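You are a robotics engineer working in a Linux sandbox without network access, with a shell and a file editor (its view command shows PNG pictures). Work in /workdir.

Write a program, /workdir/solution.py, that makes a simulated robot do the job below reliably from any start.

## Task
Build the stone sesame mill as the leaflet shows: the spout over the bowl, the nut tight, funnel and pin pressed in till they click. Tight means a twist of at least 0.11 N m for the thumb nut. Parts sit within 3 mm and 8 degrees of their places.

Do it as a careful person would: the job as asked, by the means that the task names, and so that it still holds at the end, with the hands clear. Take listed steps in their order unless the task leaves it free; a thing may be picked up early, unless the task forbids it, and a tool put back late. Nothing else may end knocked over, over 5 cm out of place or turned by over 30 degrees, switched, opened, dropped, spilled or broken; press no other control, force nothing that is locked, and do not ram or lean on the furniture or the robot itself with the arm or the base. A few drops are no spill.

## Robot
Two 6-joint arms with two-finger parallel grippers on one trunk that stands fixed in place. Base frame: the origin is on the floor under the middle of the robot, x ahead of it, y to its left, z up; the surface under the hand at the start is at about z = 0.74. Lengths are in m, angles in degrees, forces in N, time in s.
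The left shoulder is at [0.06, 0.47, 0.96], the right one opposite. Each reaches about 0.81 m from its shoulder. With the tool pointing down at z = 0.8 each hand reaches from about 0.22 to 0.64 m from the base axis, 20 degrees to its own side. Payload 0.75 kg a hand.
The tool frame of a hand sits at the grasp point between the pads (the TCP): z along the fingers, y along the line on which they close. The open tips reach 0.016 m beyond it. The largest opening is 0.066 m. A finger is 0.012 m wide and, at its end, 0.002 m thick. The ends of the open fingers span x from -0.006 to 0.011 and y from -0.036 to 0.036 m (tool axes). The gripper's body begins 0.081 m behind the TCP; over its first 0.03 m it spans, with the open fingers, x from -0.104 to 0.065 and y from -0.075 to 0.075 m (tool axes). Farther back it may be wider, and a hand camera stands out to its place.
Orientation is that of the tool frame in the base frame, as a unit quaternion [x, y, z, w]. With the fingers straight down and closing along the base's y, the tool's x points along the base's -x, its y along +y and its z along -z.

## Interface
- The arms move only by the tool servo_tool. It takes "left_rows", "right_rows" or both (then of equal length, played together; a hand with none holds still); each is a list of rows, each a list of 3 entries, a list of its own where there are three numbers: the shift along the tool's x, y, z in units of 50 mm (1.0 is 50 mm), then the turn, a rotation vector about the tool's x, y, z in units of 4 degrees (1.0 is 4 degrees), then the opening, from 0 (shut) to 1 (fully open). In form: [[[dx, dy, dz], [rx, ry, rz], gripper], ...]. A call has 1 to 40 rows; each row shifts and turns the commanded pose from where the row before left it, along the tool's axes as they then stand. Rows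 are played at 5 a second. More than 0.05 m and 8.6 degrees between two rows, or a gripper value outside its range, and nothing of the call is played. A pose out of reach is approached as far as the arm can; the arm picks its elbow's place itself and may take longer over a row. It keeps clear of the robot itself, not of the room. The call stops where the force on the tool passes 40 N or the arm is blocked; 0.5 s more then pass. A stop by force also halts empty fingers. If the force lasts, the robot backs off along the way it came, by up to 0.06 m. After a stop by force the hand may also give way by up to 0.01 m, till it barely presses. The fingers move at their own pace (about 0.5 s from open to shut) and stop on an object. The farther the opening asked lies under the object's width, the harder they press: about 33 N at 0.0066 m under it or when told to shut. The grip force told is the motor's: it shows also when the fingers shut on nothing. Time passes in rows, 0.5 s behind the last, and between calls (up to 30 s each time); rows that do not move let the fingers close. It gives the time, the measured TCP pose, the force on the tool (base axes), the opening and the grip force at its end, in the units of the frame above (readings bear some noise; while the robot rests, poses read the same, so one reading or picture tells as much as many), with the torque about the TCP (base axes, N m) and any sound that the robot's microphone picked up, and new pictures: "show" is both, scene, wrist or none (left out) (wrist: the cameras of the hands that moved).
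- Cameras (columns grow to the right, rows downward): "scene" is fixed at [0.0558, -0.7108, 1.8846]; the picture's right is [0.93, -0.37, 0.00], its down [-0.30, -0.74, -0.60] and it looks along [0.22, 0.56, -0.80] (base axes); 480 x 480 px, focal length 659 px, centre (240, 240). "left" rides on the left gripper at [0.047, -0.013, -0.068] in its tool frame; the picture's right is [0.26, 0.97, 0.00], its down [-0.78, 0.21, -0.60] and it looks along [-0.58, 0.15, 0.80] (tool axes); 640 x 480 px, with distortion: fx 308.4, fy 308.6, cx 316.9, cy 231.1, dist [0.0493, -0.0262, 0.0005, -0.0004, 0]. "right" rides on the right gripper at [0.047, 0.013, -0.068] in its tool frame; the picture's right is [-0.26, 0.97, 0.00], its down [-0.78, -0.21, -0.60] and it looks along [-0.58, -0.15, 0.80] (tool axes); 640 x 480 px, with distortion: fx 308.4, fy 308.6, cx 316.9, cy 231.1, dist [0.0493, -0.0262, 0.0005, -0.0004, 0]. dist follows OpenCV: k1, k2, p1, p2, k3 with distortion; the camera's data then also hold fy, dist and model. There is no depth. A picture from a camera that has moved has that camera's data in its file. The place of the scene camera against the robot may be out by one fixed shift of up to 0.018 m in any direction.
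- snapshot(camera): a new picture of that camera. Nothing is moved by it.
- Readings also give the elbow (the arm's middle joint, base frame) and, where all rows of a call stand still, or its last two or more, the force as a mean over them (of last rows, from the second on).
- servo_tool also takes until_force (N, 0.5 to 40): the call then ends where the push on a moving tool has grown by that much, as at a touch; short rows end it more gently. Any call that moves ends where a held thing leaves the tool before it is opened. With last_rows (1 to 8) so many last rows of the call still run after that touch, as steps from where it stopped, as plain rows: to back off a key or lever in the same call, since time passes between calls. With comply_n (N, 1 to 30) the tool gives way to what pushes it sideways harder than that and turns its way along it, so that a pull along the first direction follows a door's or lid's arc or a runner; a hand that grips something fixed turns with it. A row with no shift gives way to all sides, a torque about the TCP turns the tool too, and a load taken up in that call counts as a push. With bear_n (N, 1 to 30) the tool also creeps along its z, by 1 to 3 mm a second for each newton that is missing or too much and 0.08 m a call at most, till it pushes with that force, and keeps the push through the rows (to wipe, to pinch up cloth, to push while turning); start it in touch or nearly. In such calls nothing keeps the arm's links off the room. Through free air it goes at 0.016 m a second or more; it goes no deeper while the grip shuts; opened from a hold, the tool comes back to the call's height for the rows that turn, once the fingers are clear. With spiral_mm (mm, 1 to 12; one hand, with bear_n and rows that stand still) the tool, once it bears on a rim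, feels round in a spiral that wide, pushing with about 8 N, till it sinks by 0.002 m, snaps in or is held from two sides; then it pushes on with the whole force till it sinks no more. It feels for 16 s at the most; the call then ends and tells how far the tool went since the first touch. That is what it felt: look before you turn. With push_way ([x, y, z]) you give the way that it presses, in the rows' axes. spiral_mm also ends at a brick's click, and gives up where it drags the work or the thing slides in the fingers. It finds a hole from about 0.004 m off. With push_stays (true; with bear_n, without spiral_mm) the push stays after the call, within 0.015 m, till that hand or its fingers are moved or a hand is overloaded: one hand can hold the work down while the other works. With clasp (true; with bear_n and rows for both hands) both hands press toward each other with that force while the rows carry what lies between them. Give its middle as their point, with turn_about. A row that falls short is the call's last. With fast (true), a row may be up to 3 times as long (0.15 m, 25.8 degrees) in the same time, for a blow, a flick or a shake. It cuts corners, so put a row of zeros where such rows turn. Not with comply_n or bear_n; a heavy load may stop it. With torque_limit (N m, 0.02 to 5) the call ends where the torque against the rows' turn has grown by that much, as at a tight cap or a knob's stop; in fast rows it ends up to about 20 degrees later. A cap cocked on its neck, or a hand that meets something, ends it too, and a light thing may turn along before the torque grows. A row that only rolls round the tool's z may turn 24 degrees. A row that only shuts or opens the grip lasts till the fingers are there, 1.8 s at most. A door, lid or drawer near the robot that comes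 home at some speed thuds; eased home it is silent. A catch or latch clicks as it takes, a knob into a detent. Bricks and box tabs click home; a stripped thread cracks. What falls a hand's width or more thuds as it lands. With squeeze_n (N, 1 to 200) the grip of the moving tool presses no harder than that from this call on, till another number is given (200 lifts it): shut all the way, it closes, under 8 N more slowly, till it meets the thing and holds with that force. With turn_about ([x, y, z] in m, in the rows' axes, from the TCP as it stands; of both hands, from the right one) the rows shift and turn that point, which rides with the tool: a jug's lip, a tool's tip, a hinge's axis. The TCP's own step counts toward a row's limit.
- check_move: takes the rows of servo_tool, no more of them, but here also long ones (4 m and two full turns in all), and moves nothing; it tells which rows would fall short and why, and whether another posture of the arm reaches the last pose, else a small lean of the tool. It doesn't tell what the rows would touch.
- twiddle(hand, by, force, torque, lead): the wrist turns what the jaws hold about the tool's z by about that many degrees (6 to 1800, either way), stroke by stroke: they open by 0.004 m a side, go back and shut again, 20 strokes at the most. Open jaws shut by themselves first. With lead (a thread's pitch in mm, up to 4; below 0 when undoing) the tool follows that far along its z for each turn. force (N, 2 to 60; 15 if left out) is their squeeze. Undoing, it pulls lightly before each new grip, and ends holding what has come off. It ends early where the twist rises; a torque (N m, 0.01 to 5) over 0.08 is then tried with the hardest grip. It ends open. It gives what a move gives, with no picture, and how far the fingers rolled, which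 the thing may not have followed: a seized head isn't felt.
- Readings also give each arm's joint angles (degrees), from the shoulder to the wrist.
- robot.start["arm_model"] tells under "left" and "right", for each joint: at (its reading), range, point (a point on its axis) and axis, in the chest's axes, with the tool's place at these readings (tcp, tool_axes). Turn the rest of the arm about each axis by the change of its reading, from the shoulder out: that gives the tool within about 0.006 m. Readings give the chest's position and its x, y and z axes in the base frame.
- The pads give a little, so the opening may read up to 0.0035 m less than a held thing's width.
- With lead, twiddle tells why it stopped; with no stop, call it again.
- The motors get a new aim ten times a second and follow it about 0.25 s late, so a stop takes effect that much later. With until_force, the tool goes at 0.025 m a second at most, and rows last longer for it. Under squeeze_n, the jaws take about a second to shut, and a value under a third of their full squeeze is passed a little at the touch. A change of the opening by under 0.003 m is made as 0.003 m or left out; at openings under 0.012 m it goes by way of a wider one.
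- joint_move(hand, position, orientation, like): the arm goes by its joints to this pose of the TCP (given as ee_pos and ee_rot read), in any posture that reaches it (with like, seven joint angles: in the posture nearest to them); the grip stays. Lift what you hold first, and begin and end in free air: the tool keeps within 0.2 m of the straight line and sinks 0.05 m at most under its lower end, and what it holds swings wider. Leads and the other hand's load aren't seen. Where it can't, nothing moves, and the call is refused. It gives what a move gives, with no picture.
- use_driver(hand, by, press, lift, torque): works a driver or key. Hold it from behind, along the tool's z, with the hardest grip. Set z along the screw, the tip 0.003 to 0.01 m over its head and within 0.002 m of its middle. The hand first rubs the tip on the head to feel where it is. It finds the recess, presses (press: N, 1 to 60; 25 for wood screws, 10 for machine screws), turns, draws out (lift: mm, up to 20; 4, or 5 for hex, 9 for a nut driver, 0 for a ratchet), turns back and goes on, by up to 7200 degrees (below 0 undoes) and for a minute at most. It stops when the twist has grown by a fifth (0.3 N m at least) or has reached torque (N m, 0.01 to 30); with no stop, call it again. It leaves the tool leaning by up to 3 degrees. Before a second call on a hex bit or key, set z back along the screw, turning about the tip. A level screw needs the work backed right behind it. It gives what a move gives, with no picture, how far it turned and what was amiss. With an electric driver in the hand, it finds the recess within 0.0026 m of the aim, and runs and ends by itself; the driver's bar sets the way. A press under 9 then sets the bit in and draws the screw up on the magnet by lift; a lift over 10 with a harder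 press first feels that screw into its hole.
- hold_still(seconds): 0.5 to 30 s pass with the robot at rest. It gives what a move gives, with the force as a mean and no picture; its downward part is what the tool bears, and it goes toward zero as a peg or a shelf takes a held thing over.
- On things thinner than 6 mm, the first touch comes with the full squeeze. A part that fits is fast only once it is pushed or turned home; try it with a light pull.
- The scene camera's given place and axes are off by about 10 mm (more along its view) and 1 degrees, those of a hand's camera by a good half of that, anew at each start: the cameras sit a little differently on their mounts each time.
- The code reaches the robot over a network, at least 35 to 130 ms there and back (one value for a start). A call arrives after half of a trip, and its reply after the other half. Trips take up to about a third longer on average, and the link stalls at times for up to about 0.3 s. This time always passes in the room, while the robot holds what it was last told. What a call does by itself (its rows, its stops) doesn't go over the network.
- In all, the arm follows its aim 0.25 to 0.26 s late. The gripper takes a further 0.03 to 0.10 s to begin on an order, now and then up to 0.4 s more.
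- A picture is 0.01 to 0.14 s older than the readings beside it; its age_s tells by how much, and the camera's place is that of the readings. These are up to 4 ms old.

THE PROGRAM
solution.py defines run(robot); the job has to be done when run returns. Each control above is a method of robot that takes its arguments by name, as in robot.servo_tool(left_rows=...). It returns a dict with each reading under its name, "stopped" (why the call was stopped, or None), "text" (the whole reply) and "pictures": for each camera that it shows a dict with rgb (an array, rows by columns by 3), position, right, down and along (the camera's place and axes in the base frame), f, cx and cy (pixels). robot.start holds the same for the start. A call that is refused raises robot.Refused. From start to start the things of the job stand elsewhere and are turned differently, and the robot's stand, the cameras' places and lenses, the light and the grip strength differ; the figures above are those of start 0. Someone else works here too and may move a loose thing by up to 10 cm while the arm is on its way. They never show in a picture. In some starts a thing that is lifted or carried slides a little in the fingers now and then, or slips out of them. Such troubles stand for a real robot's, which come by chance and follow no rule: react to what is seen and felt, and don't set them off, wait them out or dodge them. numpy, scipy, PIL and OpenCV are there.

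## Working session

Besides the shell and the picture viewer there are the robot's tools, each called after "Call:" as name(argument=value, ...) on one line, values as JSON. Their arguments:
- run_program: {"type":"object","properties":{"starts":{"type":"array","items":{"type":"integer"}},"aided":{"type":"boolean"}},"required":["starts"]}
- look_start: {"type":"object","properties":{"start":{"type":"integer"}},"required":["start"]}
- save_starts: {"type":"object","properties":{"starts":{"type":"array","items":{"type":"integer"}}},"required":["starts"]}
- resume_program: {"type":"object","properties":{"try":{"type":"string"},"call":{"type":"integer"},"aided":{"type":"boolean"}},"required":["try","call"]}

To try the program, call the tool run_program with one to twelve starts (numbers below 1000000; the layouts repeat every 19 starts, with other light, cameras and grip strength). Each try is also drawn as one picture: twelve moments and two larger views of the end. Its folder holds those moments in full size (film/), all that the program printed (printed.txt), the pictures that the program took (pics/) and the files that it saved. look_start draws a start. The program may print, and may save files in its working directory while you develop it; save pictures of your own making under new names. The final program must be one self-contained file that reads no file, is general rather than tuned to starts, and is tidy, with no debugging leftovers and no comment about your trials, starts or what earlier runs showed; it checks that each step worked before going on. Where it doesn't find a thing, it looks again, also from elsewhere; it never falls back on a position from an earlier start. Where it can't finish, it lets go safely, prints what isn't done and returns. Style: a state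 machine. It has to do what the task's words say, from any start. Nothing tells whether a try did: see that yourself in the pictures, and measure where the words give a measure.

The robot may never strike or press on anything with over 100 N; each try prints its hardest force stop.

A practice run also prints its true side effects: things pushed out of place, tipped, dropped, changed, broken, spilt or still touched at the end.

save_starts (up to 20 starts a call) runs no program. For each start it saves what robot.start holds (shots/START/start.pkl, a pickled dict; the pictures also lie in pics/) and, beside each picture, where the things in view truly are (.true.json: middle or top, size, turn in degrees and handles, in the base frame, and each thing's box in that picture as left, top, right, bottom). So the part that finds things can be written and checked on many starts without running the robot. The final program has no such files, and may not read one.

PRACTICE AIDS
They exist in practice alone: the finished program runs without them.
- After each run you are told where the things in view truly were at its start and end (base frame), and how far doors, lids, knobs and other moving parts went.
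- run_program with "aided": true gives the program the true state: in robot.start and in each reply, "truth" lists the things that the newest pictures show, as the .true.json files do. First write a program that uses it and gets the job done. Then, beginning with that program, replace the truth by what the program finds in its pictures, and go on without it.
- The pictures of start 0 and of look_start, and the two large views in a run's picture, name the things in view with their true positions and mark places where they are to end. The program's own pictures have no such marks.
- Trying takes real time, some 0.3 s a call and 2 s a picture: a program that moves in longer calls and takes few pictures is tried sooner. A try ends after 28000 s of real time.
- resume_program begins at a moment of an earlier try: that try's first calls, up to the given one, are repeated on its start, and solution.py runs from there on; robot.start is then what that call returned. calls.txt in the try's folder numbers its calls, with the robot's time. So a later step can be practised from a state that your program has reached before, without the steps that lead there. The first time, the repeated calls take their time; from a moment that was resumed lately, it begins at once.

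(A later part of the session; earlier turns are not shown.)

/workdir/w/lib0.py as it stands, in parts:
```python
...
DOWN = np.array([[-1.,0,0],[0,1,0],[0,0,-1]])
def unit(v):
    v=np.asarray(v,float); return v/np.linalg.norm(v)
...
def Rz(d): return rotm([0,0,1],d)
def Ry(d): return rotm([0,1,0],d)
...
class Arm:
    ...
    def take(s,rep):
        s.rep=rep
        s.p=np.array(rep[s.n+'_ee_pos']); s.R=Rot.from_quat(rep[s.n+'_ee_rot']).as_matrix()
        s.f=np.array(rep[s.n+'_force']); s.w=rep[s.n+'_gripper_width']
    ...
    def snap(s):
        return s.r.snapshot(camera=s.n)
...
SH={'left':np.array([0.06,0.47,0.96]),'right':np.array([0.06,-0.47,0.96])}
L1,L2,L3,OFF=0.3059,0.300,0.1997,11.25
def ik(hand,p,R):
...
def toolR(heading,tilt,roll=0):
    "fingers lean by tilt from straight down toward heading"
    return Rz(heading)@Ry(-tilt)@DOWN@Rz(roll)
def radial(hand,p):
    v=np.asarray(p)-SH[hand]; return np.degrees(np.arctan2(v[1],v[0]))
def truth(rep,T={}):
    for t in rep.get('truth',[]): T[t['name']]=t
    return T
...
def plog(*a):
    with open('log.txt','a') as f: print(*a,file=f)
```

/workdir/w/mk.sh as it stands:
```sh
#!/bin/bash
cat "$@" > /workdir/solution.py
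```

View /workdir/w/t0.png

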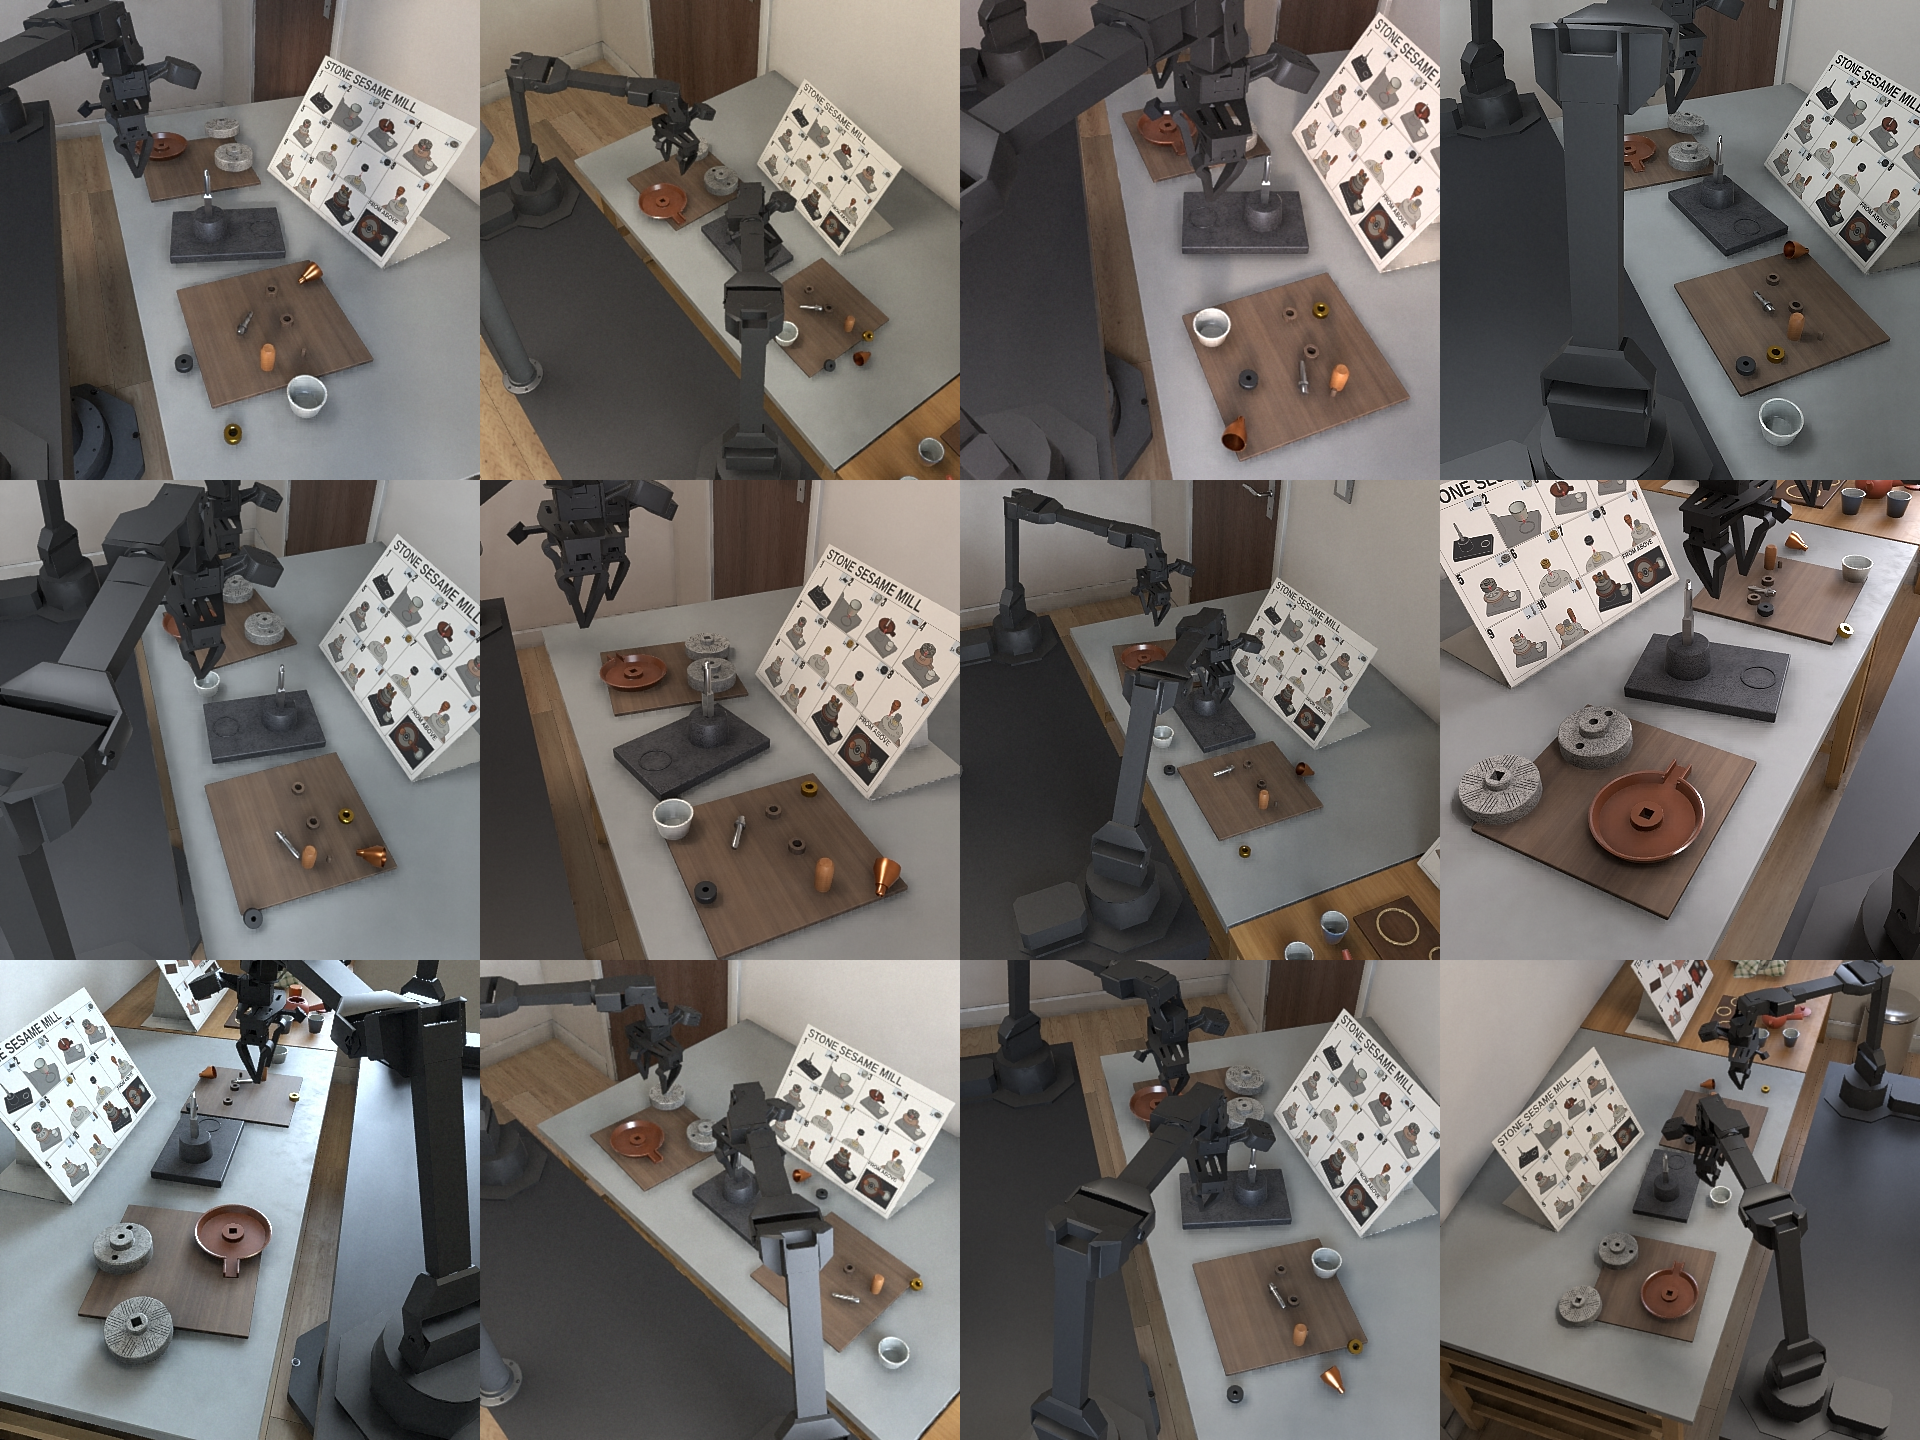

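```bash
cd /workdir; cat >> w/lib0.py <<'EOF'
def fkq(hand,q):
    F=Rz(q[0]); up=F@Ry(q[1]); fo=F@Ry(q[1]+q[2]); R=fo@Rz(q[3])@Ry(q[4])@Rz(q[5])
    return SH[hand]+up[:,2]*L1+fo[:,2]*L2+R[:,2]*L3,R
def ikq(hand,p,R):
    q,d=ik(hand,p,R); s=-1 if hand=='left' else 1
    return np.array([s*q[0],q[1]+OFF,q[3]-OFF,s*q[4],q[5],s*q[6]])
def okq(q):
    return -80<q[1]<78 and 22<q[2]<160 and abs(q[3])<165 and 15<q[4]<120 and abs(q[5])<170
def readq(hand,rep):
    q=rep[hand+'_joint angles']; s=-1 if hand=='left' else 1
    return np.array([s*q[0],q[1]+OFF,q[3]-OFF,s*q[4],q[5],s*q[6]])
def jgo(A,q1,g=None,tail=1,speed=1.0,**kw):
    q0=ikq(A.n,A.cp,A.cR); g=A.g if g is None else g; A.g=g
    n=1
    while True:
        P=[fkq(A.n,q0+(q1-q0)*k/n) for k in range(n+1)]
        rows=[[(a[1].T@(b[0]-a[0])/0.05).tolist(),(np.degrees(Rot.from_matrix(a[1].T@b[1]).as_rotvec())/4).tolist(),g] for a,b in zip(P,P[1:])]
        if max(np.linalg.norm(r[0]) for r in rows)<0.9*speed and max(np.linalg.norm(r[1]) for r in rows)<2*speed: break
        n+=1
    rows+=[[[0,0,0],[0,0,0],g]]*tail
    for i in range(0,len(rows),40):
        rep=A.r.servo_tool(**{A.n+'_rows':rows[i:i+40]},**kw)
        if 'reach' in rep['text'] or rep['stopped']: plog('!!',rep['stopped'],[l for l in rep['text'].split('\n') if 'reach' in l])
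    A.take(rep); A.cp,A.cR=P[-1]
    plog(A.n,rep['time'],'q',q1.round(1),'dq',(ikq(A.n,A.p,A.R)-q1).round(2),'err',((A.p-A.cp)*1000).round(1),'f',A.f,'w',A.w)
    return rep
def jset(A,p,R):
    rep=A.r.joint_move(hand=A.n,position=list(map(float,p)),orientation=Rot.from_matrix(R).as_quat().tolist())
    A.take(rep); A.cp=np.array(p,float); A.cR=R
    plog('jset',A.n,(A.p-A.cp)*1000,rep['time'])
    return rep
EOF
cat > w/e1.py <<'EOF'
def run(robot):
    L=Arm(robot,'left'); R=Arm(robot,'right')
    T=truth(robot.start); rng=np.random.default_rng(1)
    log=[('start',None,None,robot.start,robot.start)]
    jset(L,[0.30,0.40,1.0],DOWN); jset(R,[0.30,-0.40,1.0],DOWN)
    for A,sg in ((L,1),(R,-1)):
        home=ikq(A.n,A.cp,A.cR); k=0
        while k<30:
            p=np.array([rng.uniform(0.33,0.54),sg*rng.uniform(-0.03,0.42),rng.uniform(0.97,1.02)])
            aim=np.array([0.5,sg*0.12+0.08,0.75])-p
            Rr=Rz(np.degrees(np.arctan2(aim[1],aim[0]))+rng.uniform(-40,40))@Ry(-rng.uniform(-10,35))@DOWN
            if abs(p[1])>0.2: p[2]-=0.06
            q=ikq(A.n,p,Rr)
            if not okq(q) or np.linalg.norm(fkq(A.n,q)[0]-p)>0.001: continue
            q0=ikq(A.n,A.cp,A.cR)
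            if min(fkq(A.n,q0+(q-q0)*t)[0][2] for t in np.linspace(0,1,10))<0.9: continue
            jgo(A,q); rep=A.snap(); log.append((A.n,q,A.cp,A.rep,rep)); k+=1
        jgo(A,home)
    pickle.dump(log,open('log.pkl','wb'))
EOF
w/mk.sh w/lib0.py w/e1.py
```

```text
(no output)
```

Call:
run_program(starts=[13,2,7], aided=true)

```text
start 13: the program ran to its end; ended at 159 s after 124 calls; force stops 0; side effects: none; picture: runs/007_start13/film.png
truly, at the start (base frame, m): mill base middle [0.498, 0.057, 0.826], turned -86.0 degrees; sesame bowl middle [0.385, -0.387, 0.757], turned -101.0 degrees; catch pan middle [0.453, 0.376, 0.756], turned -95.0 degrees; furrowed millstone middle [0.644, 0.425, 0.766], turned 119.0 degrees; runner stone middle [0.574, 0.291, 0.769], turned -95.0 degrees; brass collar middle [0.544, -0.096, 0.754], turned 79.0 degrees; wooden grip middle [0.494, -0.294, 0.771], turned -158.0 degrees; thumb nut middle [0.478, -0.405, 0.748], turned 147.0 degrees; copper funnel middle [0.426, -0.238, 0.76], turned -156.0 degrees; handle pin middle [0.494, -0.181, 0.756], turned -57.0 degrees; millstone board middle [0.504, 0.36, 0.744], turned -95.0 degrees; mill fittings board middle [0.505, -0.215, 0.751], turned -90.0 degrees
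truly, at the end (base frame, m): mill base middle [0.498, 0.057, 0.826], turned -86.0 degrees; sesame bowl middle [0.385, -0.387, 0.757], turned -101.0 degrees; catch pan middle [0.453, 0.376, 0.756], turned -95.0 degrees; furrowed millstone middle [0.644, 0.425, 0.766], turned 119.0 degrees; runner stone middle [0.574, 0.291, 0.769], turned -95.0 degrees; wooden grip middle [0.494, -0.294, 0.771], turned -158.0 degrees; thumb nut middle [0.478, -0.405, 0.748], turned 147.0 degrees; copper funnel middle [0.426, -0.238, 0.76], turned -156.0 degrees; millstone board middle [0.504, 0.36, 0.744], turned -95.0 degrees; mill fittings board middle [0.505, -0.215, 0.751], turned -90.0 degrees; blue tea bowl middle [0.473, -0.638, 0.763], turned -90.0 degrees

start 2: the program ran to its end; ended at 165 s after 124 calls; force stops 0; side effects: none; picture: runs/007_start2/film.png
truly, at the start (base frame, m): mill base middle [0.523, 0.019, 0.826], turned -94.0 degrees; sesame bowl middle [0.388, 0.13, 0.757], turned -83.0 degrees; catch pan middle [0.439, 0.331, 0.756], turned -91.0 degrees; furrowed millstone middle [0.609, 0.409, 0.766], turned -156.0 degrees; runner stone middle [0.566, 0.256, 0.769], turned -91.0 degrees; brass collar middle [0.365, -0.326, 0.754], turned -173.0 degrees; wooden grip middle [0.465, -0.35, 0.771], turned -155.0 degrees; thumb nut middle [0.348, 0.015, 0.748], turned -62.0 degrees; copper funnel middle [0.577, -0.159, 0.76], turned 136.0 degrees; handle pin middle [0.477, -0.297, 0.756], turned -136.0 degrees; millstone board middle [0.491, 0.319, 0.744], turned -91.0 degrees; mill fittings board middle [0.496, -0.274, 0.751], turned -89.0 degrees
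truly, at the end (base frame, m): mill base middle [0.523, 0.019, 0.826], turned -94.0 degrees; sesame bowl middle [0.388, 0.13, 0.757], turned -83.0 degrees; catch pan middle [0.439, 0.331, 0.756], turned -91.0 degrees; furrowed millstone middle [0.609, 0.409, 0.766], turned -156.0 degrees; runner stone middle [0.566, 0.256, 0.769], turned -91.0 degrees; brass collar middle [0.365, -0.326, 0.754], turned -173.0 degrees; wooden grip middle [0.465, -0.35, 0.771], turned -155.0 degrees; thumb nut middle [0.348, 0.015, 0.748], turned -62.0 degrees; copper funnel middle [0.577, -0.159, 0.76], turned 136.0 degrees; handle pin middle [0.477, -0.297, 0.756], turned -136.0 degrees; millstone board middle [0.491, 0.319, 0.744], turned -91.0 degrees; mill fittings board middle [0.496, -0.274, 0.751], turned -89.0 degrees; blue tea bowl middle [0.473, -0.688, 0.763], turned -90.0 degrees

start 7: the program ran to its end; ended at 164 s after 124 calls; force stops 0; side effects: none; picture: runs/007_start7/film.png
truly, at the start (base frame, m): mill base middle [0.469, 0.069, 0.826], turned -92.0 degrees; sesame bowl middle [0.363, -0.228, 0.765], turned -82.0 degrees; catch pan middle [0.365, 0.318, 0.756], turned -88.0 degrees; furrowed millstone middle [0.562, 0.469, 0.766], turned -177.0 degrees; runner stone middle [0.549, 0.3, 0.769], turned -89.0 degrees; brass collar middle [0.53, -0.343, 0.752], turned 94.0 degrees; wooden grip middle [0.507, -0.296, 0.771], turned -89.0 degrees; thumb nut middle [0.398, -0.348, 0.753], turned 5.0 degrees; copper funnel middle [0.483, -0.379, 0.752], turned 119.0 degrees; handle pin middle [0.47, -0.198, 0.756], turned 73.0 degrees; mill fittings board middle [0.476, -0.215, 0.751], turned -89.0 degrees; millstone board middle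 [0.472, 0.36, 0.744], turned -89.0 degrees
truly, at the end (base frame, m): mill base middle [0.469, 0.069, 0.826], turned -92.0 degrees; sesame bowl middle [0.363, -0.228, 0.765], turned -82.0 degrees; catch pan middle [0.365, 0.318, 0.756], turned -88.0 degrees; furrowed millstone middle [0.562, 0.469, 0.766], turned -177.0 degrees; runner stone middle [0.549, 0.3, 0.769], turned -89.0 degrees; brass collar middle [0.53, -0.343, 0.752], turned 94.0 degrees; wooden grip middle [0.507, -0.296, 0.771], turned -89.0 degrees; thumb nut middle [0.398, -0.348, 0.753], turned 5.0 degrees; copper funnel middle [0.483, -0.379, 0.752], turned 119.0 degrees; millstone board middle [0.472, 0.36, 0.744], turned -89.0 degrees; blue tea bowl middle [0.423, -0.638, 0.763], turned -90.0 degrees; mill fittings board middle [0.476, -0.215, 0.751], turned -89.0 degrees
```

```bash
cd /workdir; head -24 runs/007_start13/log.txt | cut -c1-170; grep -c '!!' runs/007_start*/log.txt
cat > w/ba.py <<'EOF'
import sys; exec(open('w/lib0.py').read())
from scipy.optimize import least_squares
from scipy.sparse import lil_matrix
run=sys.argv[1]
log=pickle.load(open(run+'/log.pkl','rb'))
V=[]
sift=cv2.SIFT_create(1500,contrastThreshold=0.02)
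for hand,q,cp,a,b in log[1:]:
    P=b['pictures'][hand]; V.append(dict(hand=hand,P=P,rep=a,qc=q))
for hand in ('left','right'):
    st=np.stack([v['P']['rgb'].max(2) for v in V if v['hand']==hand])
    m=(np.percentile(st,75,axis=0)<95).astype(np.uint8); m=cv2.dilate(m,np.ones((15,15),np.uint8))
    for v in V:
        if v['hand']!=hand: continue
        P=v['P']; g=cv2.cvtColor(P['rgb'],cv2.COLOR_RGB2GRAY)
        k,d=sift.detectAndCompute(g,(1-m)*255)
        K=np.array([[P['f'],0,P['cx']],[0,P['fy'],P['cy']],[0,0,1]])
        v['x']=cv2.undistortPoints(np.array([p.pt for p in k])[:,None]-0.25,K,P['dist'])[:,0]; v['d']=d
        v['R']=Rot.from_matrix(np.array([P['right'],P['down'],P['along']]).T).as_matrix(); v['c']=P['position']
par={}
def find(a):
    while par.setdefault(a,a)!=a: a=par[a]
    return a
bf=cv2.BFMatcher()
for i in range(len(V)):
    for j in range(i):
        if np.linalg.norm(V[i]['c']-V[j]['c'])>0.3: continue
        ms=[m for m,n in bf.knnMatch(V[i]['d'],V[j]['d'],k=2) if m.distance<0.7*n.distance]
        if len(ms)<25: continue
        a=np.array([V[i]['x'][m.queryIdx] for m in ms]); b=np.array([V[j]['x'][m.trainIdx] for m in ms])
        E,inl=cv2.findEssentialMat(a,b,np.eye(3),cv2.RANSAC,0.999,1/308)
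        if inl is None or inl.sum()<20: continue
        for m,ok in zip(ms,inl.ravel()):
            if ok: par[find((i,m.queryIdx))]=find((j,m.trainIdx))
tr={}
for a in list(par): tr.setdefault(find(a),[]).append(a)
pts=[];obs=[]
for t in tr.values():
    if len(t)<3 or len({i for i,_ in t})<len(t): continue
    A=np.zeros((3,3));b=np.zeros(3)
    for i,k in t:
        d=unit(V[i]['R']@np.r_[V[i]['x'][k],1]); M=np.eye(3)-np.outer(d,d); A+=M;b+=M@V[i]['c']
    if np.linalg.eigvalsh(A)[0]<0.02: continue
    X=np.linalg.solve(A,b)
    if not(0.6<X[2]<1.1 and 0.1<X[0]<1 and abs(X[1])<0.9): continue
    for i,k in t: obs.append((i,len(pts),*V[i]['x'][k]))
    pts.append(X)
pts=np.array(pts);obs=np.array(obs); ci=obs[:,0].astype(int); pi=obs[:,1].astype(int); uv=obs[:,2:]
n=len(V); R=np.array([v['R'] for v in V]); C=np.array([v['c'] for v in V]); R0=R.copy(); C0=C.copy(); X=pts.copy()
import scipy.sparse as sp, scipy.sparse.linalg as spl
def skew(v):
    z=np.zeros(len(v)); return np.stack([np.stack([z,-v[:,2],v[:,1]],1),np.stack([v[:,2],z,-v[:,0]],1),np.stack([-v[:,1],v[:,0],z],1)],1)
for it in range(30):
    D=X[pi]-C[ci]; Y=np.einsum('nji,nj->ni',R[ci],D); r=(Y[:,:2]/Y[:,2:]-uv)*308
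    Jp=np.zeros((len(r),2,3)); Jp[:,0,0]=Jp[:,1,1]=1/Y[:,2]; Jp[:,:,2]=-Y[:,:2]/Y[:,2:]**2; Jp=308*Jp@R[ci].transpose(0,2,1)
    s=max(0.5,20*0.6**it); w=1/np.sqrt(1+(r**2).sum(1)/s**2)
    J=np.concatenate([Jp@skew(D),-Jp,Jp],2)*w[:,None,None]
    cols=np.concatenate([ci[:,None]*6+np.arange(6),n*6+pi[:,None]*3+np.arange(3)],1)
    Js=sp.csr_matrix((J.ravel(),(np.repeat(np.arange(2*len(r)),9),np.repeat(cols,2,0).ravel())),shape=(2*len(r),6*n+3*len(X)))
    pw=np.r_[np.tile([5.]*3+[50.]*3,n),np.full(3*len(X),1.)]**2
    pr=np.r_[np.c_[Rot.from_matrix(R@R0.transpose(0,2,1)).as_rotvec(),C-C0].ravel(),np.zeros(3*len(X))]
    dx=spl.spsolve((Js.T@Js+sp.diags(pw)).tocsc(),-(Js.T@(r*w[:,None]).ravel()+pw*pr))
    dc=dx[:6*n].reshape(n,6); R=Rot.from_rotvec(dc[:,:3]).as_matrix()@R; C=C+dc[:,3:]; X=X+dx[6*n:].reshape(-1,3)
e=np.linalg.norm(r,axis=1); print(len(X),len(r),np.median(e),np.bincount(ci[e<1],minlength=n))
good=np.bincount(pi,e>1.2)==0
for v,a,b,k in zip(V,R,C,np.bincount(ci[e<1],minlength=n)): v['Rb']=a; v['cb']=b; v['n']=k; del v['d']
pickle.dump((V,X[good],log[0][3]),open(run+'/ba.pkl','wb'))
EOF
for s in 13 2 7; do time python3 w/ba.py runs/007_start$s; done
```

```text
jset left [-0.3 -0.9 -3.6] 1.4
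jset right [ 0.  -0.1 -3.2] 3.2
left 5.0 q [-9.9 19.5 96.5 -2.1 60.3 27.6] dq [-0.2   0.58  0.8  -0.06 -0.17  0.16] err [-4.8 -0.7 -7.7] f [-8.9  1.   0.4] w 0.066
left 6.6 q [-22.1  24.5  87.1   5.1  75.7  32.7] dq [ 0.17  0.22  0.75 -0.27 -0.05 -0.26] err [-3.7  1.7 -4.9] f [-10.2   5.1  -1.2] w 0.066
left 8.5 q [-31.3  39.7  63.7   0.6  73.   -8.5] dq [-0.51  0.34  0.79  0.11  0.39 -0.12] err [-6.6 -0.7 -7.2] f [-11.3   6.8  -1.3] w 0.066
left 10.9 q [-22.7  27.5  90.6 -34.3  40.8  64. ] dq [-0.19  1.63  0.21  0.47  0.   -0.35] err [ -3.    0.4 -15.6] f [12.7 -6.2 -2.3] w 0.066
left 12.7 q [ -3.3  27.   85.8 -29.4  71.3 103.6] dq [-0.17  1.16  1.36 -0.02 -0.9  -0.15] err [ -4.9  -0.5 -14.9] f [ 2.6 -1.3 -6.4] w 0.066
left 15.6 q [-37.4  15.6  87.6   5.5  50.3 -11.9] dq [-0.24  1.94 -0.15 -0.1   0.67 -0.  ] err [ -1.3  -1.6 -15.8] f [ 6.3 -3.9 -1.5] w 0.066
left 17.4 q [-19.8  31.6  78.2   0.8  71.4  33.7] dq [-0.02  0.31  1.19  0.07 -0.44 -0.43] err [-4.7  1.8 -8.1] f [-11.    4.6  -0.5] w 0.066
left 19.4 q [-22.8  -1.  114.    1.8  55.9  -8.4] dq [ 0.06  0.95  0.31  0.04 -0.05 -0.12] err [-1.4  1.  -6.8] f [ 8.5 -4.2  1.9] w 0.066
left 21.2 q [-49.1  14.7  84.8  13.1  69.8 -51.6] dq [ 0.02 -0.23  1.63 -0.08 -0.53 -0.06] err [-3.7  3.9 -7.5] f [-6.1  8.5 -4.6] w 0.066
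left 22.7 q [-48.8  -0.  117.1  31.6  47.6 -69.5] dq [ 0.05  1.14  0.01 -0.35  0.05  0.15] err [-0.7  0.2 -7.1] f [ 6.4 -6.5  0.4] w 0.066
left 25.1 q [-23.1   6.8 112.4  -2.5  57.1  30.2] dq [ 0.12  0.26  0.89  0.06 -0.54 -0.18] err [-3.1  2.2 -5.5] f [-7.2  2.3 -1.7] w 0.066
left 29.4 q [ -46.6   47.7   37.3   26.   101.1 -101.2] dq [-0.04  0.46  1.12 -0.26 -0.58 -0.04] err [ -1.1  -0.3 -10. ] f [-13.6  14.6  -6.1] w 0.066
left 31.5 q [-37.2  28.5  82.9   0.9  68.3 -68.7] dq [-0.08  1.47  0.27  0.17 -0.02 -0.52] err [ -2.1   1.5 -12.2] f [ 9.9 -8.5 -1.1] w 0.066
left 32.9 q [-52.8  28.4  69.7  10.6  81.9 -90.5] dq [-0.24  1.51  0.35 -0.3   0.16 -0.07] err [ -3.   -0.7 -13.6] f [-2.8  3.2 -5. ] w 0.066
left 36.9 q [-12.6  22.3  87.3 -10.4  67.4  74.4] dq [-0.    1.3   0.64  0.22 -0.34 -0.12] err [ -2.5   1.3 -12.6] f [13.  -2.6 -0.1] w 0.066
left 40.4 q [-45.   14.6  98.4  24.9  53.  -63.9] dq [-0.09  1.46  0.13 -0.13  0.13 -0.09] err [ -1.4   0.3 -11.3] f [ 9.5 -8.7  0.6] w 0.066
left 43.2 q [-25.5  31.5  72.   -7.6  66.3  36.5] dq [-0.21  0.45  0.79  0.17 -0.06 -0.48] err [-3.8  0.5 -8.3] f [-12.4   5.5  -1.9] w 0.066
left 45.0 q [-46.7  13.3  92.6   5.2  62.2 -23. ] dq [-0.02  2.01 -0.78 -0.27  0.63  0.37] err [  0.9  -2.2 -10.1] f [ 7.7 -7.7  0.8] w 0.066
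left 47.1 q [ -4.4   9.7 105.1 -11.8  56.5  53. ] dq [-0.27  1.33  0.01  0.32  0.04 -0.66] err [-1.  -0.7 -8.5] f [10.6 -1.1  0. ] w 0.066
left 49.9 q [-55.8  19.6  83.2  33.1  61.7 -70.2] dq [-0.14  0.07  1.35 -0.42 -0.43  0.03] err [-4.4  1.9 -9.2] f [-6.7  9.8 -3.7] w 0.066
left 53.5 q [ -32.5   41.    51.6   -6.9   81.3 -131.5] dq [-0.12  0.47  0.9   0.39 -0.08  0.33] err [-2.4  1.8 -9.5] f [-13.8   8.9  -4.9] w 0.066
left 58.0 q [ -3.1   5.1 115.1 -13.   46.   41.1] dq [-0.28  0.85  0.18  0.26  0.27 -0.49] err [-2.8 -1.  -6.2] f [10.2 -1.5 -0.3] w 0.066
runs/007_start13/log.txt:0
runs/007_start2/log.txt:0
runs/007_start7/log.txt:0
1260 7561 0.20212314345595653 [135 107 258  93  89 282 218 107 159  64 119  29  79  42 155 108 215 207 167 151   0 148 235 138  34 294 133  76  29 242 116 121 101 178  68  40  11 216 116
  21 156  58  34 143   5 166 181  74  86 150 132 174  14 133   5  83  22 162  23  13]
1949 12306 0.21532559379731803 [209 223 434 112 116 481 416 188 297 203 169 149 138  85 194 271 342 375 202 350  96 252 355 165 147 460 215 108 101 446 140 156 174 278  96  80  49 267 138
   6 223  87  48 184  12 204 216 104 118 252 163 240  10 176  12 145  66 252   5  62]
1582 9770 0.22783766127224045 [236 181 278 109 154 383 260 186 257 134 143  65  46  51 171 178 202 237 274 268   0 305 251 129  52 292 253 126  15 309 155 190 109 241  83  33  14 286 132
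  26 162  49  24 172  13 175 199  54 124 174 142 208   8 158   9  92  20 187  27  47]
real	1m2.132s
user	0m55.157s
sys	0m3.115s

real	1m47.416s
user	1m40.946s
sys	0m3.187s

real	1m22.369s
user	1m15.689s
sys	0m2.946s
```

```bash
cd /workdir; cat > w/an.py <<'EOF'
import sys; exec(open('w/lib0.py').read())
from scipy.optimize import least_squares
def load(run):
    V,X,S=pickle.load(open(run+'/ba.pkl','rb'))
    T=truth(S,{})
    # level by the base plate top
    b=T['mill base']; Y=(X-b['centre'])@Rz(b['yaw'])
    m=(abs(Y[:,0])<0.11)&(abs(Y[:,1])<0.07)&(X[:,2]<0.80)
    rng=np.random.default_rng(0); P=X[m]; best=None
    for i in range(2000):
        a=P[rng.choice(len(P),3,replace=False)]; n=np.cross(a[1]-a[0],a[2]-a[0]); n/=np.linalg.norm(n)+1e-12
        inl=abs((P-a[0])@n)<0.0007
        if best is None or inl.sum()>best.sum(): best=inl
    c=P[best].mean(0); n=np.linalg.svd(P[best]-c)[2][2]; n*=np.sign(n[2])
    return V,X,T,c,n,best.sum()
if __name__=='__main__':
  for run in sys.argv[1:]:
    V,X,T,c,n,k=load(run); print(run,'plane',c,np.degrees(n),k)
    G=Rot.align_vectors([[0,0,1]],[n])[0].as_matrix()
    Z=(X-c)@G.T
    h,e=np.histogram(Z[:,2]*1000,np.arange(-30,70,1.0)); print([(int(a),int(b)) for a,b in zip(e,h) if b>8])
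    for v in V[::3]:
        if v['n']<40: continue
        hand=v['hand']; rep=v['rep']; p=np.array(rep[hand+'_ee_pos']); R=Rot.from_quat(rep[hand+'_ee_rot']).as_matrix()
        dR=G@v['Rb']@v['R'].T; rv=np.degrees(Rot.from_matrix(dR).as_rotvec()); q=readq(hand,rep)
        tcp=(G@(v['cb']-c)+c)+dR@(p-v['c'])
        print(hand,q,'rot(arm)',(Rz(q[0]).T@rv).round(1),'rot(tool)',(R.T@rv).round(1),'dtcp(arm)',(Rz(q[0]).T@(tcp-p)*1000).round(1))
EOF
python3 w/an.py runs/007_start13 runs/007_start2
```

```text
runs/007_start13 plane [0.4735 0.1157 0.7536] [ 0.3358  0.062  57.2948] 33
[(-6, 10), (-5, 11), (-2, 13), (-1, 34), (0, 29), (2, 13), (8, 10), (9, 41), (10, 10), (12, 23), (13, 114), (14, 67), (15, 10), (17, 10), (27, 15), (28, 12), (44, 16), (61, 9), (62, 10)]
left [-10.1   20.15  97.25  -2.2   60.3   27.8 ] rot(arm) [ 0.4 -1.4  1.2] rot(tool) [-1.1 -1.1 -1.2] dtcp(arm) [ 2.6  2.2 -0. ]
left [-22.9   29.15  90.65 -33.7   41.    63.5 ] rot(arm) [ 0.2 -0.6  1.5] rot(tool) [-1.3 -0.4 -0.9] dtcp(arm) [-3.4  1.6  1.4]
left [-19.8   31.85  79.35   0.9   71.    33.4 ] rot(arm) [ 0.7 -1.6  1.2] rot(tool) [-1.4 -1.  -1.3] dtcp(arm) [ 2.1 -0.7 -1. ]
left [-48.7    1.15 117.05  31.1   47.7  -69.2 ] rot(arm) [-0.5 -2.3  0.1] rot(tool) [ 1.8 -1.  -1.1] dtcp(arm) [ 0.3 -5.5  3.5]
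left [-37.3   30.05  83.05   1.1   68.3  -69.1 ] rot(arm) [ 0.4 -1.6  1.2] rot(tool) [ 1.3 -0.9 -1.3] dtcp(arm) [ 4.   3.  -0.1]
left [-45.    16.05  98.55  24.8   53.   -63.8 ] rot(arm) [-0.2 -2.3  0.4] rot(tool) [ 1.5 -1.2 -1.2] dtcp(arm) [ 2.  -4.   3.1]
left [ -4.7   11.05 105.15 -11.5   56.6   52.3 ] rot(arm) [ 0.4 -1.2  1.4] rot(tool) [-1.4 -0.5 -1.1] dtcp(arm) [-0.1  3.8  0.7]
left [ -3.4    5.95 115.25 -12.8   46.2   40.6 ] rot(arm) [ 0.2 -1.2  1.4] rot(tool) [-1.2 -0.9 -1.1] dtcp(arm) [-0.3  4.1  1.6]
left [-14.6   10.85 108.65   2.6   63.9   38.4 ] rot(arm) [ 0.6 -1.6  1.1] rot(tool) [-1.4 -0.9 -1.2] dtcp(arm) [ 0.6  0.6 -1. ]
right [49.4  28.55 73.15 -0.1  77.9   9.1 ] rot(arm) [-0.8  0.3 -0.8] rot(tool) [0.8 0.1 0.8] dtcp(arm) [ 0.9  1.5 -2.7]
right [60.   50.25 29.05 -3.8  98.3  49.1 ] rot(arm) [-0.8  0.5 -1.1] rot(tool) [ 1.  -0.3  1. ] dtcp(arm) [ 4.3  1.  -1.6]
right [ 35.    14.75 105.05   0.7   49.8   -3.  ] rot(arm) [-0.5  0.2 -0.6] rot(tool) [0.6 0.2 0.5] dtcp(arm) [-1.2 -0.1 -2.5]
right [ 42.9   48.35  36.55  -1.9  104.4  -13.2 ] rot(arm) [-0.7  0.2 -0.7] rot(tool) [0.5 0.3 0.8] dtcp(arm) [ 1.5  1.2 -1.8]
right [ 58.4   44.45  43.85 -21.9   76.7   55.2 ] rot(arm) [-0.6  0.2 -1. ] rot(tool) [ 0.9 -0.4  0.7] dtcp(arm) [ 3.5  1.4 -0.1]
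right [49.5  32.75 65.15 -2.2  79.3  26.6 ] rot(arm) [-0.8  0.3 -0.8] rot(tool) [ 0.9 -0.1  0.8] dtcp(arm) [ 1.7  0.7 -2.3]
runs/007_start2 plane [0.5409 0.0146 0.7605] [ 3.123  -0.1802 57.2103] 9
[(-11, 9), (-10, 10), (-5, 13), (-4, 20), (-3, 23), (-2, 21), (-1, 16), (0, 13), (6, 14), (7, 11), (8, 39), (9, 108), (10, 90), (11, 45), (12, 164), (13, 104), (14, 22), (20, 15), (21, 18), (22, 9), (25, 11), (26, 23), (27, 25), (61, 9), (63, 11), (65, 15)]
left [-9.7  20.25 96.65 -2.1  61.   27.9 ] rot(arm) [ 4.4 -1.4 -3.6] rot(tool) [-4.4  0.8  3.9] dtcp(arm) [-11.4   3.2 -10.7]
left [-22.8   29.45  90.45 -33.8   41.1   63.7 ] rot(arm) [ 5.3 -1.6 -3.4] rot(tool) [-2.5  2.4  5.5] dtcp(arm) [ -8.7  -7.6 -13.8]
left [-19.8   31.85  78.65   1.1   71.7   33.3 ] rot(arm) [ 4.8 -1.3 -3.2] rot(tool) [-4.8  1.6  3. ] dtcp(arm) [-8.1  0.6 -9.4]
left [-48.7    0.65 117.35  31.    47.9  -69.2 ] rot(arm) [ 4.6 -0.7 -4.2] rot(tool) [-0.1 -4.   4.7] dtcp(arm) [-5.2 -9.8 -7.2]
left [-37.4   30.25  83.05   1.4   68.3  -69.3 ] rot(arm) [ 4.3 -1.7 -3.5] rot(tool) [ 0.  -4.8  3.3] dtcp(arm) [-14.6  -6.5 -11.4]
left [-44.9   16.05  98.55  24.8   53.2  -63.8 ] rot(arm) [ 4.7 -0.8 -3.9] rot(tool) [-0.5 -4.2  4.4] dtcp(arm) [-7.5 -8.8 -6.4]
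left [ -4.3   10.65 105.25 -11.6   56.9   53.2 ] rot(arm) [ 4.7 -1.7 -3.5] rot(tool) [-3.6  2.3  4.3] dtcp(arm) [-11.8   2.2 -13.2]
left [ -3.2    6.25 114.95 -12.8   46.3   40.8 ] rot(arm) [ 4.5 -1.7 -3.8] rot(tool) [-3.5  1.1  4.9] dtcp(arm) [-12.8   2.6 -12.9]
left [ -50.4    47.25   40.85   27.5    99.8  -102.3 ] rot(arm) [ 4.8 -1.  -1.9] rot(tool) [ 2.8 -4.4  0.5] dtcp(arm) [-10.  -15.1  -3. ]
left [-14.4   11.15 108.25   2.5   64.    38.8 ] rot(arm) [ 4.3 -1.4 -3.9] rot(tool) [-4.4  1.7  3.6] dtcp(arm) [ -8.5   2.1 -12.3]
right [49.1  29.25 71.85 -0.2  78.5   9.  ] rot(arm) [-3.1 -3.   0.4] rot(tool) [ 2.6 -3.4 -0.4] dtcp(arm) [-6.1  8.4 -5.8]
right [60.   50.15 29.65 -3.8  97.9  48.9 ] rot(arm) [-3.2 -2.6 -0.3] rot(tool) [ 0.1 -4.2  0.3] dtcp(arm) [-6.2 16.3 -6.5]
right [  9.6   34.45  70.35  21.2   78.6  -98.5 ] rot(arm) [-2.3 -3.  -0.2] rot(tool) [ 2.8  2.5 -0.8] dtcp(arm) [-3.   1.1 -5.8]
right [36.   22.05 96.85  1.8  68.8  15.7 ] rot(arm) [-3.  -2.9  0.9] rot(tool) [ 2.2 -3.7 -0.5] dtcp(arm) [-5.8  4.  -5.6]
right [ 34.7   14.95 104.85   0.9   49.9   -3.4 ] rot(arm) [-2.5 -3.2  0.9] rot(tool) [ 2.5 -3.1 -1.4] dtcp(arm) [-5.2  4.1 -4.7]
right [ 42.5   48.65  36.05  -1.9  104.4  -13.6 ] rot(arm) [-3.3 -3.2  0. ] rot(tool) [ 3.9 -2.4  0.6] dtcp(arm) [-6.8  8.1 -4.4]
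right [ 58.5   44.15  44.25 -21.9   76.7   55.7 ] rot(arm) [-2.9 -2.9  0.5] rot(tool) [-0.7 -4.1 -0.1] dtcp(arm) [-4.4 18.9 -1.9]
right [49.7  32.75 65.05 -2.4  79.3  26.5 ] rot(arm) [-3.1 -2.9  0.3] rot(tool) [ 1.5 -4.  -0.4] dtcp(arm) [-6.7 10.5 -5.5]
```

```bash
cd /workdir; cat > w/an2.py <<'EOF'
exec(open('w/an.py').read().split("if __name__")[0])
def campose(hand,v,x,mode):
    rep=v['rep']; p=np.array(rep[hand+'_ee_pos']); R=Rot.from_quat(rep[hand+'_ee_rot']).as_matrix()
    q=v['q']; ct,Rt=v['mount']
    dq=x[:6].copy()
    if mode>=1:
        a1=np.radians(q[1]); a2=np.radians(q[1]+q[2])
        dq[1]+=x[12]*(np.sin(a1)*1.0+np.sin(a2)*0.6); dq[2]+=x[13]*np.sin(a2)
    if mode>=2:
        dq+=x[14:20]*np.tanh(v['lag']/0.3)
    pp,RR=fkq(hand,q+dq)
    if mode>=3:
        pp=pp+x[20:23]/1000
    return pp+RR@(ct+x[6:9]/1000), RR@Rot.from_rotvec(np.radians(x[9:12])).as_matrix()@Rt
for run in sys.argv[1:]:
    V,X,T,c,n,k=load(run)
    prev={}
    for v in V:
        hand=v['hand']; rep=v['rep']; p=np.array(rep[hand+'_ee_pos']); R=Rot.from_quat(rep[hand+'_ee_rot']).as_matrix()
        v['q']=readq(hand,rep); p,R=fkq(hand,v['q']); v['mount']=(R.T@(v['c']-p),R.T@v['R'])
        v['lag']=v['q']-prev.get(hand,v['q']); prev[hand]=v['q']
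    for hand in ('left','right'):
        W=[v for v in V if v['hand']==hand]; ct=np.mean([v['mount'][0] for v in W],0); Rt=Rot.from_matrix([v['mount'][1] for v in W]).mean().as_matrix()
        if run==sys.argv[1]: print(hand,ct,Rt, np.std([v['mount'][0] for v in W],0))
    V=[v for v in V if v['n']>=80]
    for mode in (0,1,2):
        def res(z,pr=True):
            G=Rot.from_rotvec(np.radians(z[:3])).as_matrix(); out=[]
            for v in V:
                x=z[7:30] if v['hand']=='left' else z[30:]
                cc,RR=campose(v['hand'],v,x,mode)
                out.append(np.r_[((G@(v['cb']-c))*(1+z[6]/100)+c+z[3:6]/1000-cc)*1000,4*np.degrees(Rot.from_matrix(G@v['Rb']@RR.T).as_rotvec())])
            return np.r_[np.ravel(out),z*0.03] if pr else np.array(out)
        z=least_squares(res,np.zeros(53)).x; r=res(z,False)
        print(run,mode,'rms mm',r[:,:3].std(0).round(2),'deg',(r[:,3:].std(0)/4).round(2),'gauge',z[:7].round(2))
        for x in (z[7:30],z[30:]): print('    dq',x[:6].round(2),'cam',x[6:12].round(1),x[12:20].round(2))
EOF
python3 w/an2.py runs/007_start13 runs/007_start2 runs/007_start7
```

```text
left [ 0.0484 -0.013  -0.0686] [[ 0.2566 -0.7754 -0.577 ]
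 [ 0.9665  0.2054  0.1537]
 [-0.0007 -0.5971  0.8021]] [0.0005 0.0009 0.0002]
right [ 0.0474  0.0125 -0.0673] [[-0.2572 -0.7745 -0.5779]
 [ 0.9663 -0.2065 -0.1533]
 [-0.0006 -0.5979  0.8016]] [0.0002 0.0003 0.0002]
runs/007_start13 0 rms mm [0.24 0.35 0.45] deg [0.04 0.06 0.05] gauge [ 0.19 -0.15 -0.46  1.47 -6.95  8.54 -1.46]
    dq [-0.86  0.29 -0.25  0.76 -1.59 -0.95] cam [-5.6 -3.2 -6.2  0.2  0.2 -1. ] [ 0.  0.  0. -0.  0.  0.  0.  0.]
    dq [-0.43  0.04  0.05 -0.32  0.44  5.86] cam [-0.9 -1.3 -2.9  0.2 -0.2 -5. ] [0. 0. 0. 0. 0. 0. 0. 0.]
runs/007_start13 1 rms mm [0.22 0.34 0.43] deg [0.04 0.06 0.05] gauge [ 0.2  -0.2  -0.45  1.64 -6.68  8.74 -1.49]
    dq [-0.85  0.3  -0.77  0.8  -1.62 -1.01] cam [-5.6 -3.2 -6.3  0.2  0.2 -0.9] [-0.05  0.6   0.    0.    0.    0.   -0.    0.  ]
    dq [-0.42  0.19 -0.57 -0.33  0.4   6.72] cam [-0.8 -1.8 -3.   0.1 -0.3 -5.9] [-0.12  0.68  0.    0.    0.    0.    0.    0.  ]
runs/007_start13 2 rms mm [0.21 0.31 0.41] deg [0.04 0.06 0.05] gauge [ 0.21 -0.21 -0.46  1.62 -6.69  8.84 -1.5 ]
    dq [-0.86  0.31 -0.87  0.8  -1.62 -1.24] cam [-5.5 -3.  -6.4  0.2  0.2 -0.7] [-0.06  0.69 -0.01 -0.   -0.01  0.   -0.02 -0.02]
    dq [-0.41  0.13 -0.71 -0.32  0.36  5.76] cam [-0.8 -1.  -3.3  0.2 -0.3 -4.9] [-0.04  0.82 -0.03 -0.05 -0.01 -0.   -0.01  0.  ]
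runs/007_start2 0 rms mm [0.43 0.39 0.43] deg [0.06 0.08 0.06] gauge [-0.18 -1.75 -0.67 10.16  2.16  2.55  0.22]
    dq [-1.44  0.03  0.3   4.41 -0.93 14.38] cam [ -2.7  -3.    3.6   0.2   0.5 -13.4] [ 0. -0.  0.  0.  0. -0.  0. -0.]
    dq [ 1.02  0.23 -0.47 -1.93 -1.77  5.09] cam [ 3.7 -3.1 -1.3  0.4  0.  -3.4] [0. 0. 0. 0. 0. 0. 0. 0.]
runs/007_start2 1 rms mm [0.4  0.38 0.43] deg [0.06 0.09 0.06] gauge [-0.19 -1.74 -0.67 10.35  2.06  2.23  0.26]
    dq [-1.43  0.11  0.55  4.4  -0.94 13.19] cam [ -2.4  -2.    3.6   0.2   0.5 -12.2] [-0.03 -0.32  0.   -0.    0.   -0.    0.    0.  ]
    dq [ 1.01  0.21  0.09 -1.91 -1.75  4.5 ] cam [ 3.8 -2.7 -1.1  0.4  0.  -2.8] [ 0.05 -0.64  0.    0.    0.    0.    0.    0.  ]
runs/007_start2 2 rms mm [0.39 0.37 0.4 ] deg [0.06 0.08 0.06] gauge [-0.16 -1.71 -0.68 10.21  2.12  1.64  0.25]
    dq [-1.43  0.17  0.52  4.4  -0.96 12.34] cam [ -2.2  -1.3   3.7   0.2   0.6 -11.3] [-0.03 -0.28 -0.01  0.01  0.03 -0.01  0.05 -0.01]
    dq [ 1.01  0.27  0.78 -1.88 -1.83  3.6 ] cam [ 3.5 -1.9 -1.   0.4  0.  -1.9] [ 0.01 -1.29 -0.   -0.01 -0.04  0.01  0.03  0.05]
runs/007_start7 0 rms mm [0.27 0.19 0.37] deg [0.04 0.07 0.04] gauge [-0.45  0.45 -0.33 -0.03 -5.55 -3.42  1.38]
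    dq [ 1.41  0.23  0.03 -5.16 -0.11  0.99] cam [-2.9  6.3 -1.5 -0.2 -0.4 -0.5] [ 0. -0.  0.  0.  0. -0. -0. -0.]
    dq [ 0.59  0.41 -0.14 -2.91  0.65  2.69] cam [ 6.7 -2.6 -4.2  0.4  0.1 -3.4] [0. 0. 0. 0. 0. 0. 0. 0.]
runs/007_start7 1 rms mm [0.26 0.19 0.38] deg [0.04 0.06 0.04] gauge [-0.46  0.43 -0.35  0.03 -5.82 -3.18  1.37]
    dq [ 1.39  0.3  -0.07 -5.16 -0.12  1.33] cam [-3.   6.1 -1.5 -0.2 -0.4 -0.8] [-0.07  0.09  0.   -0.    0.   -0.    0.    0.  ]
    dq [ 0.6   0.27 -0.16 -2.95  0.66  2.58] cam [ 6.7 -2.5 -4.1  0.4  0.1 -3.3] [0.08 0.05 0.   0.   0.   0.   0.   0.  ]
runs/007_start7 2 rms mm [0.27 0.2  0.35] deg [0.05 0.06 0.03] gauge [-0.46  0.42 -0.36  0.12 -5.81 -3.05  1.38]
    dq [ 1.39  0.29 -0.08 -5.15 -0.09  1.45] cam [-3.   6.  -1.5 -0.2 -0.4 -0.9] [-0.05  0.05  0.    0.    0.01  0.01  0.01 -0.02]
    dq [ 0.59  0.22 -0.02 -2.94  0.63  2.17] cam [ 6.8 -2.1 -4.4  0.4  0.1 -2.9] [ 0.14 -0.11 -0.01 -0.03 -0.    0.03  0.02  0.01]
```

```bash
cd /workdir
cat > w/e1.py <<'EOF'
def run(robot):
    L=Arm(robot,'left'); R=Arm(robot,'right')
    log=[]
    jset(L,[0.30,0.40,1.0],DOWN); jset(R,[0.30,-0.40,1.0],DOWN)
    A=R
    p=np.array([0.62,-0.25,0.90]); q0=ikq(A.n,p,toolR(radial(A.n,p)+10,30))
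    jgo(A,q0); q=q0.copy()
    for j in (0,1,2,4,3):
        st=0.25 if j in (1,2) else 0.15
        for s in [1]*8+[-1]*16+[1]*12+[-1]*4:
            q[j]+=s*st; rep=jgo(A,q.copy(),tail=0); log.append((j,q.copy(),{k:v for k,v in rep.items() if k not in('truth','text')}))
    for i in range(8):
        rep=robot.hold_still(seconds=2); log.append((6,q.copy(),{k:v for k,v in rep.items() if k not in('truth','text')}))
    pickle.dump(log,open('log.pkl','wb'))
    import os,time; plog(os.getcwd(),os.cpu_count(),os.path.exists('/workdir/w/lib0.py'))
EOF
w/mk.sh w/lib0.py w/e1.py
```

```text
(no output)
```

Call:
run_program(starts=[4])

```text
start 4: the program ran to its end; ended at 198 s after 211 calls; force stops 0; side effects: none; picture: runs/008_start4/film.png
truly, at the start (base frame, m): mill base middle [0.454, 0.062, 0.826], turned -99.0 degrees; sesame bowl middle [0.372, -0.397, 0.757], turned -169.0 degrees; catch pan middle [0.385, 0.338, 0.756], turned -8.0 degrees; furrowed millstone middle [0.629, 0.502, 0.764], turned 23.0 degrees; runner stone middle [0.549, 0.312, 0.769], turned -92.0 degrees; brass collar middle [0.324, 0.107, 0.746], turned 102.0 degrees; wooden grip middle [0.432, -0.309, 0.771], turned -22.0 degrees; thumb nut middle [0.336, -0.139, 0.756], turned -48.0 degrees; copper funnel middle [0.361, -0.225, 0.76], turned -111.0 degrees; handle pin middle [0.411, -0.151, 0.756], turned -120.0 degrees; mill fittings board middle [0.449, -0.208, 0.751], turned -92.0 degrees; millstone board middle [0.476, 0.377, 0.744], turned -92.0 degrees
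truly, at the end (base frame, m): mill base middle [0.454, 0.062, 0.826], turned -99.0 degrees; sesame bowl middle [0.372, -0.397, 0.757], turned -169.0 degrees; catch pan middle [0.385, 0.338, 0.756], turned -8.0 degrees; furrowed millstone middle [0.629, 0.502, 0.764], turned 23.0 degrees; runner stone middle [0.549, 0.312, 0.769], turned -92.0 degrees; brass collar middle [0.324, 0.107, 0.746], turned 102.0 degrees; wooden grip middle [0.432, -0.309, 0.771], turned -22.0 degrees; thumb nut middle [0.336, -0.139, 0.756], turned -48.0 degrees; copper funnel middle [0.361, -0.225, 0.76], turned -111.0 degrees; handle pin middle [0.411, -0.151, 0.756], turned -120.0 degrees; mill fittings board middle [0.449, -0.208, 0.751], turned -92.0 degrees; millstone board middle [0.476, 0.377, 0.744], turned -92.0 degrees; sesame mill leaflet middle [0.764, 0.068, 0.873], turned -87.0 degrees
```

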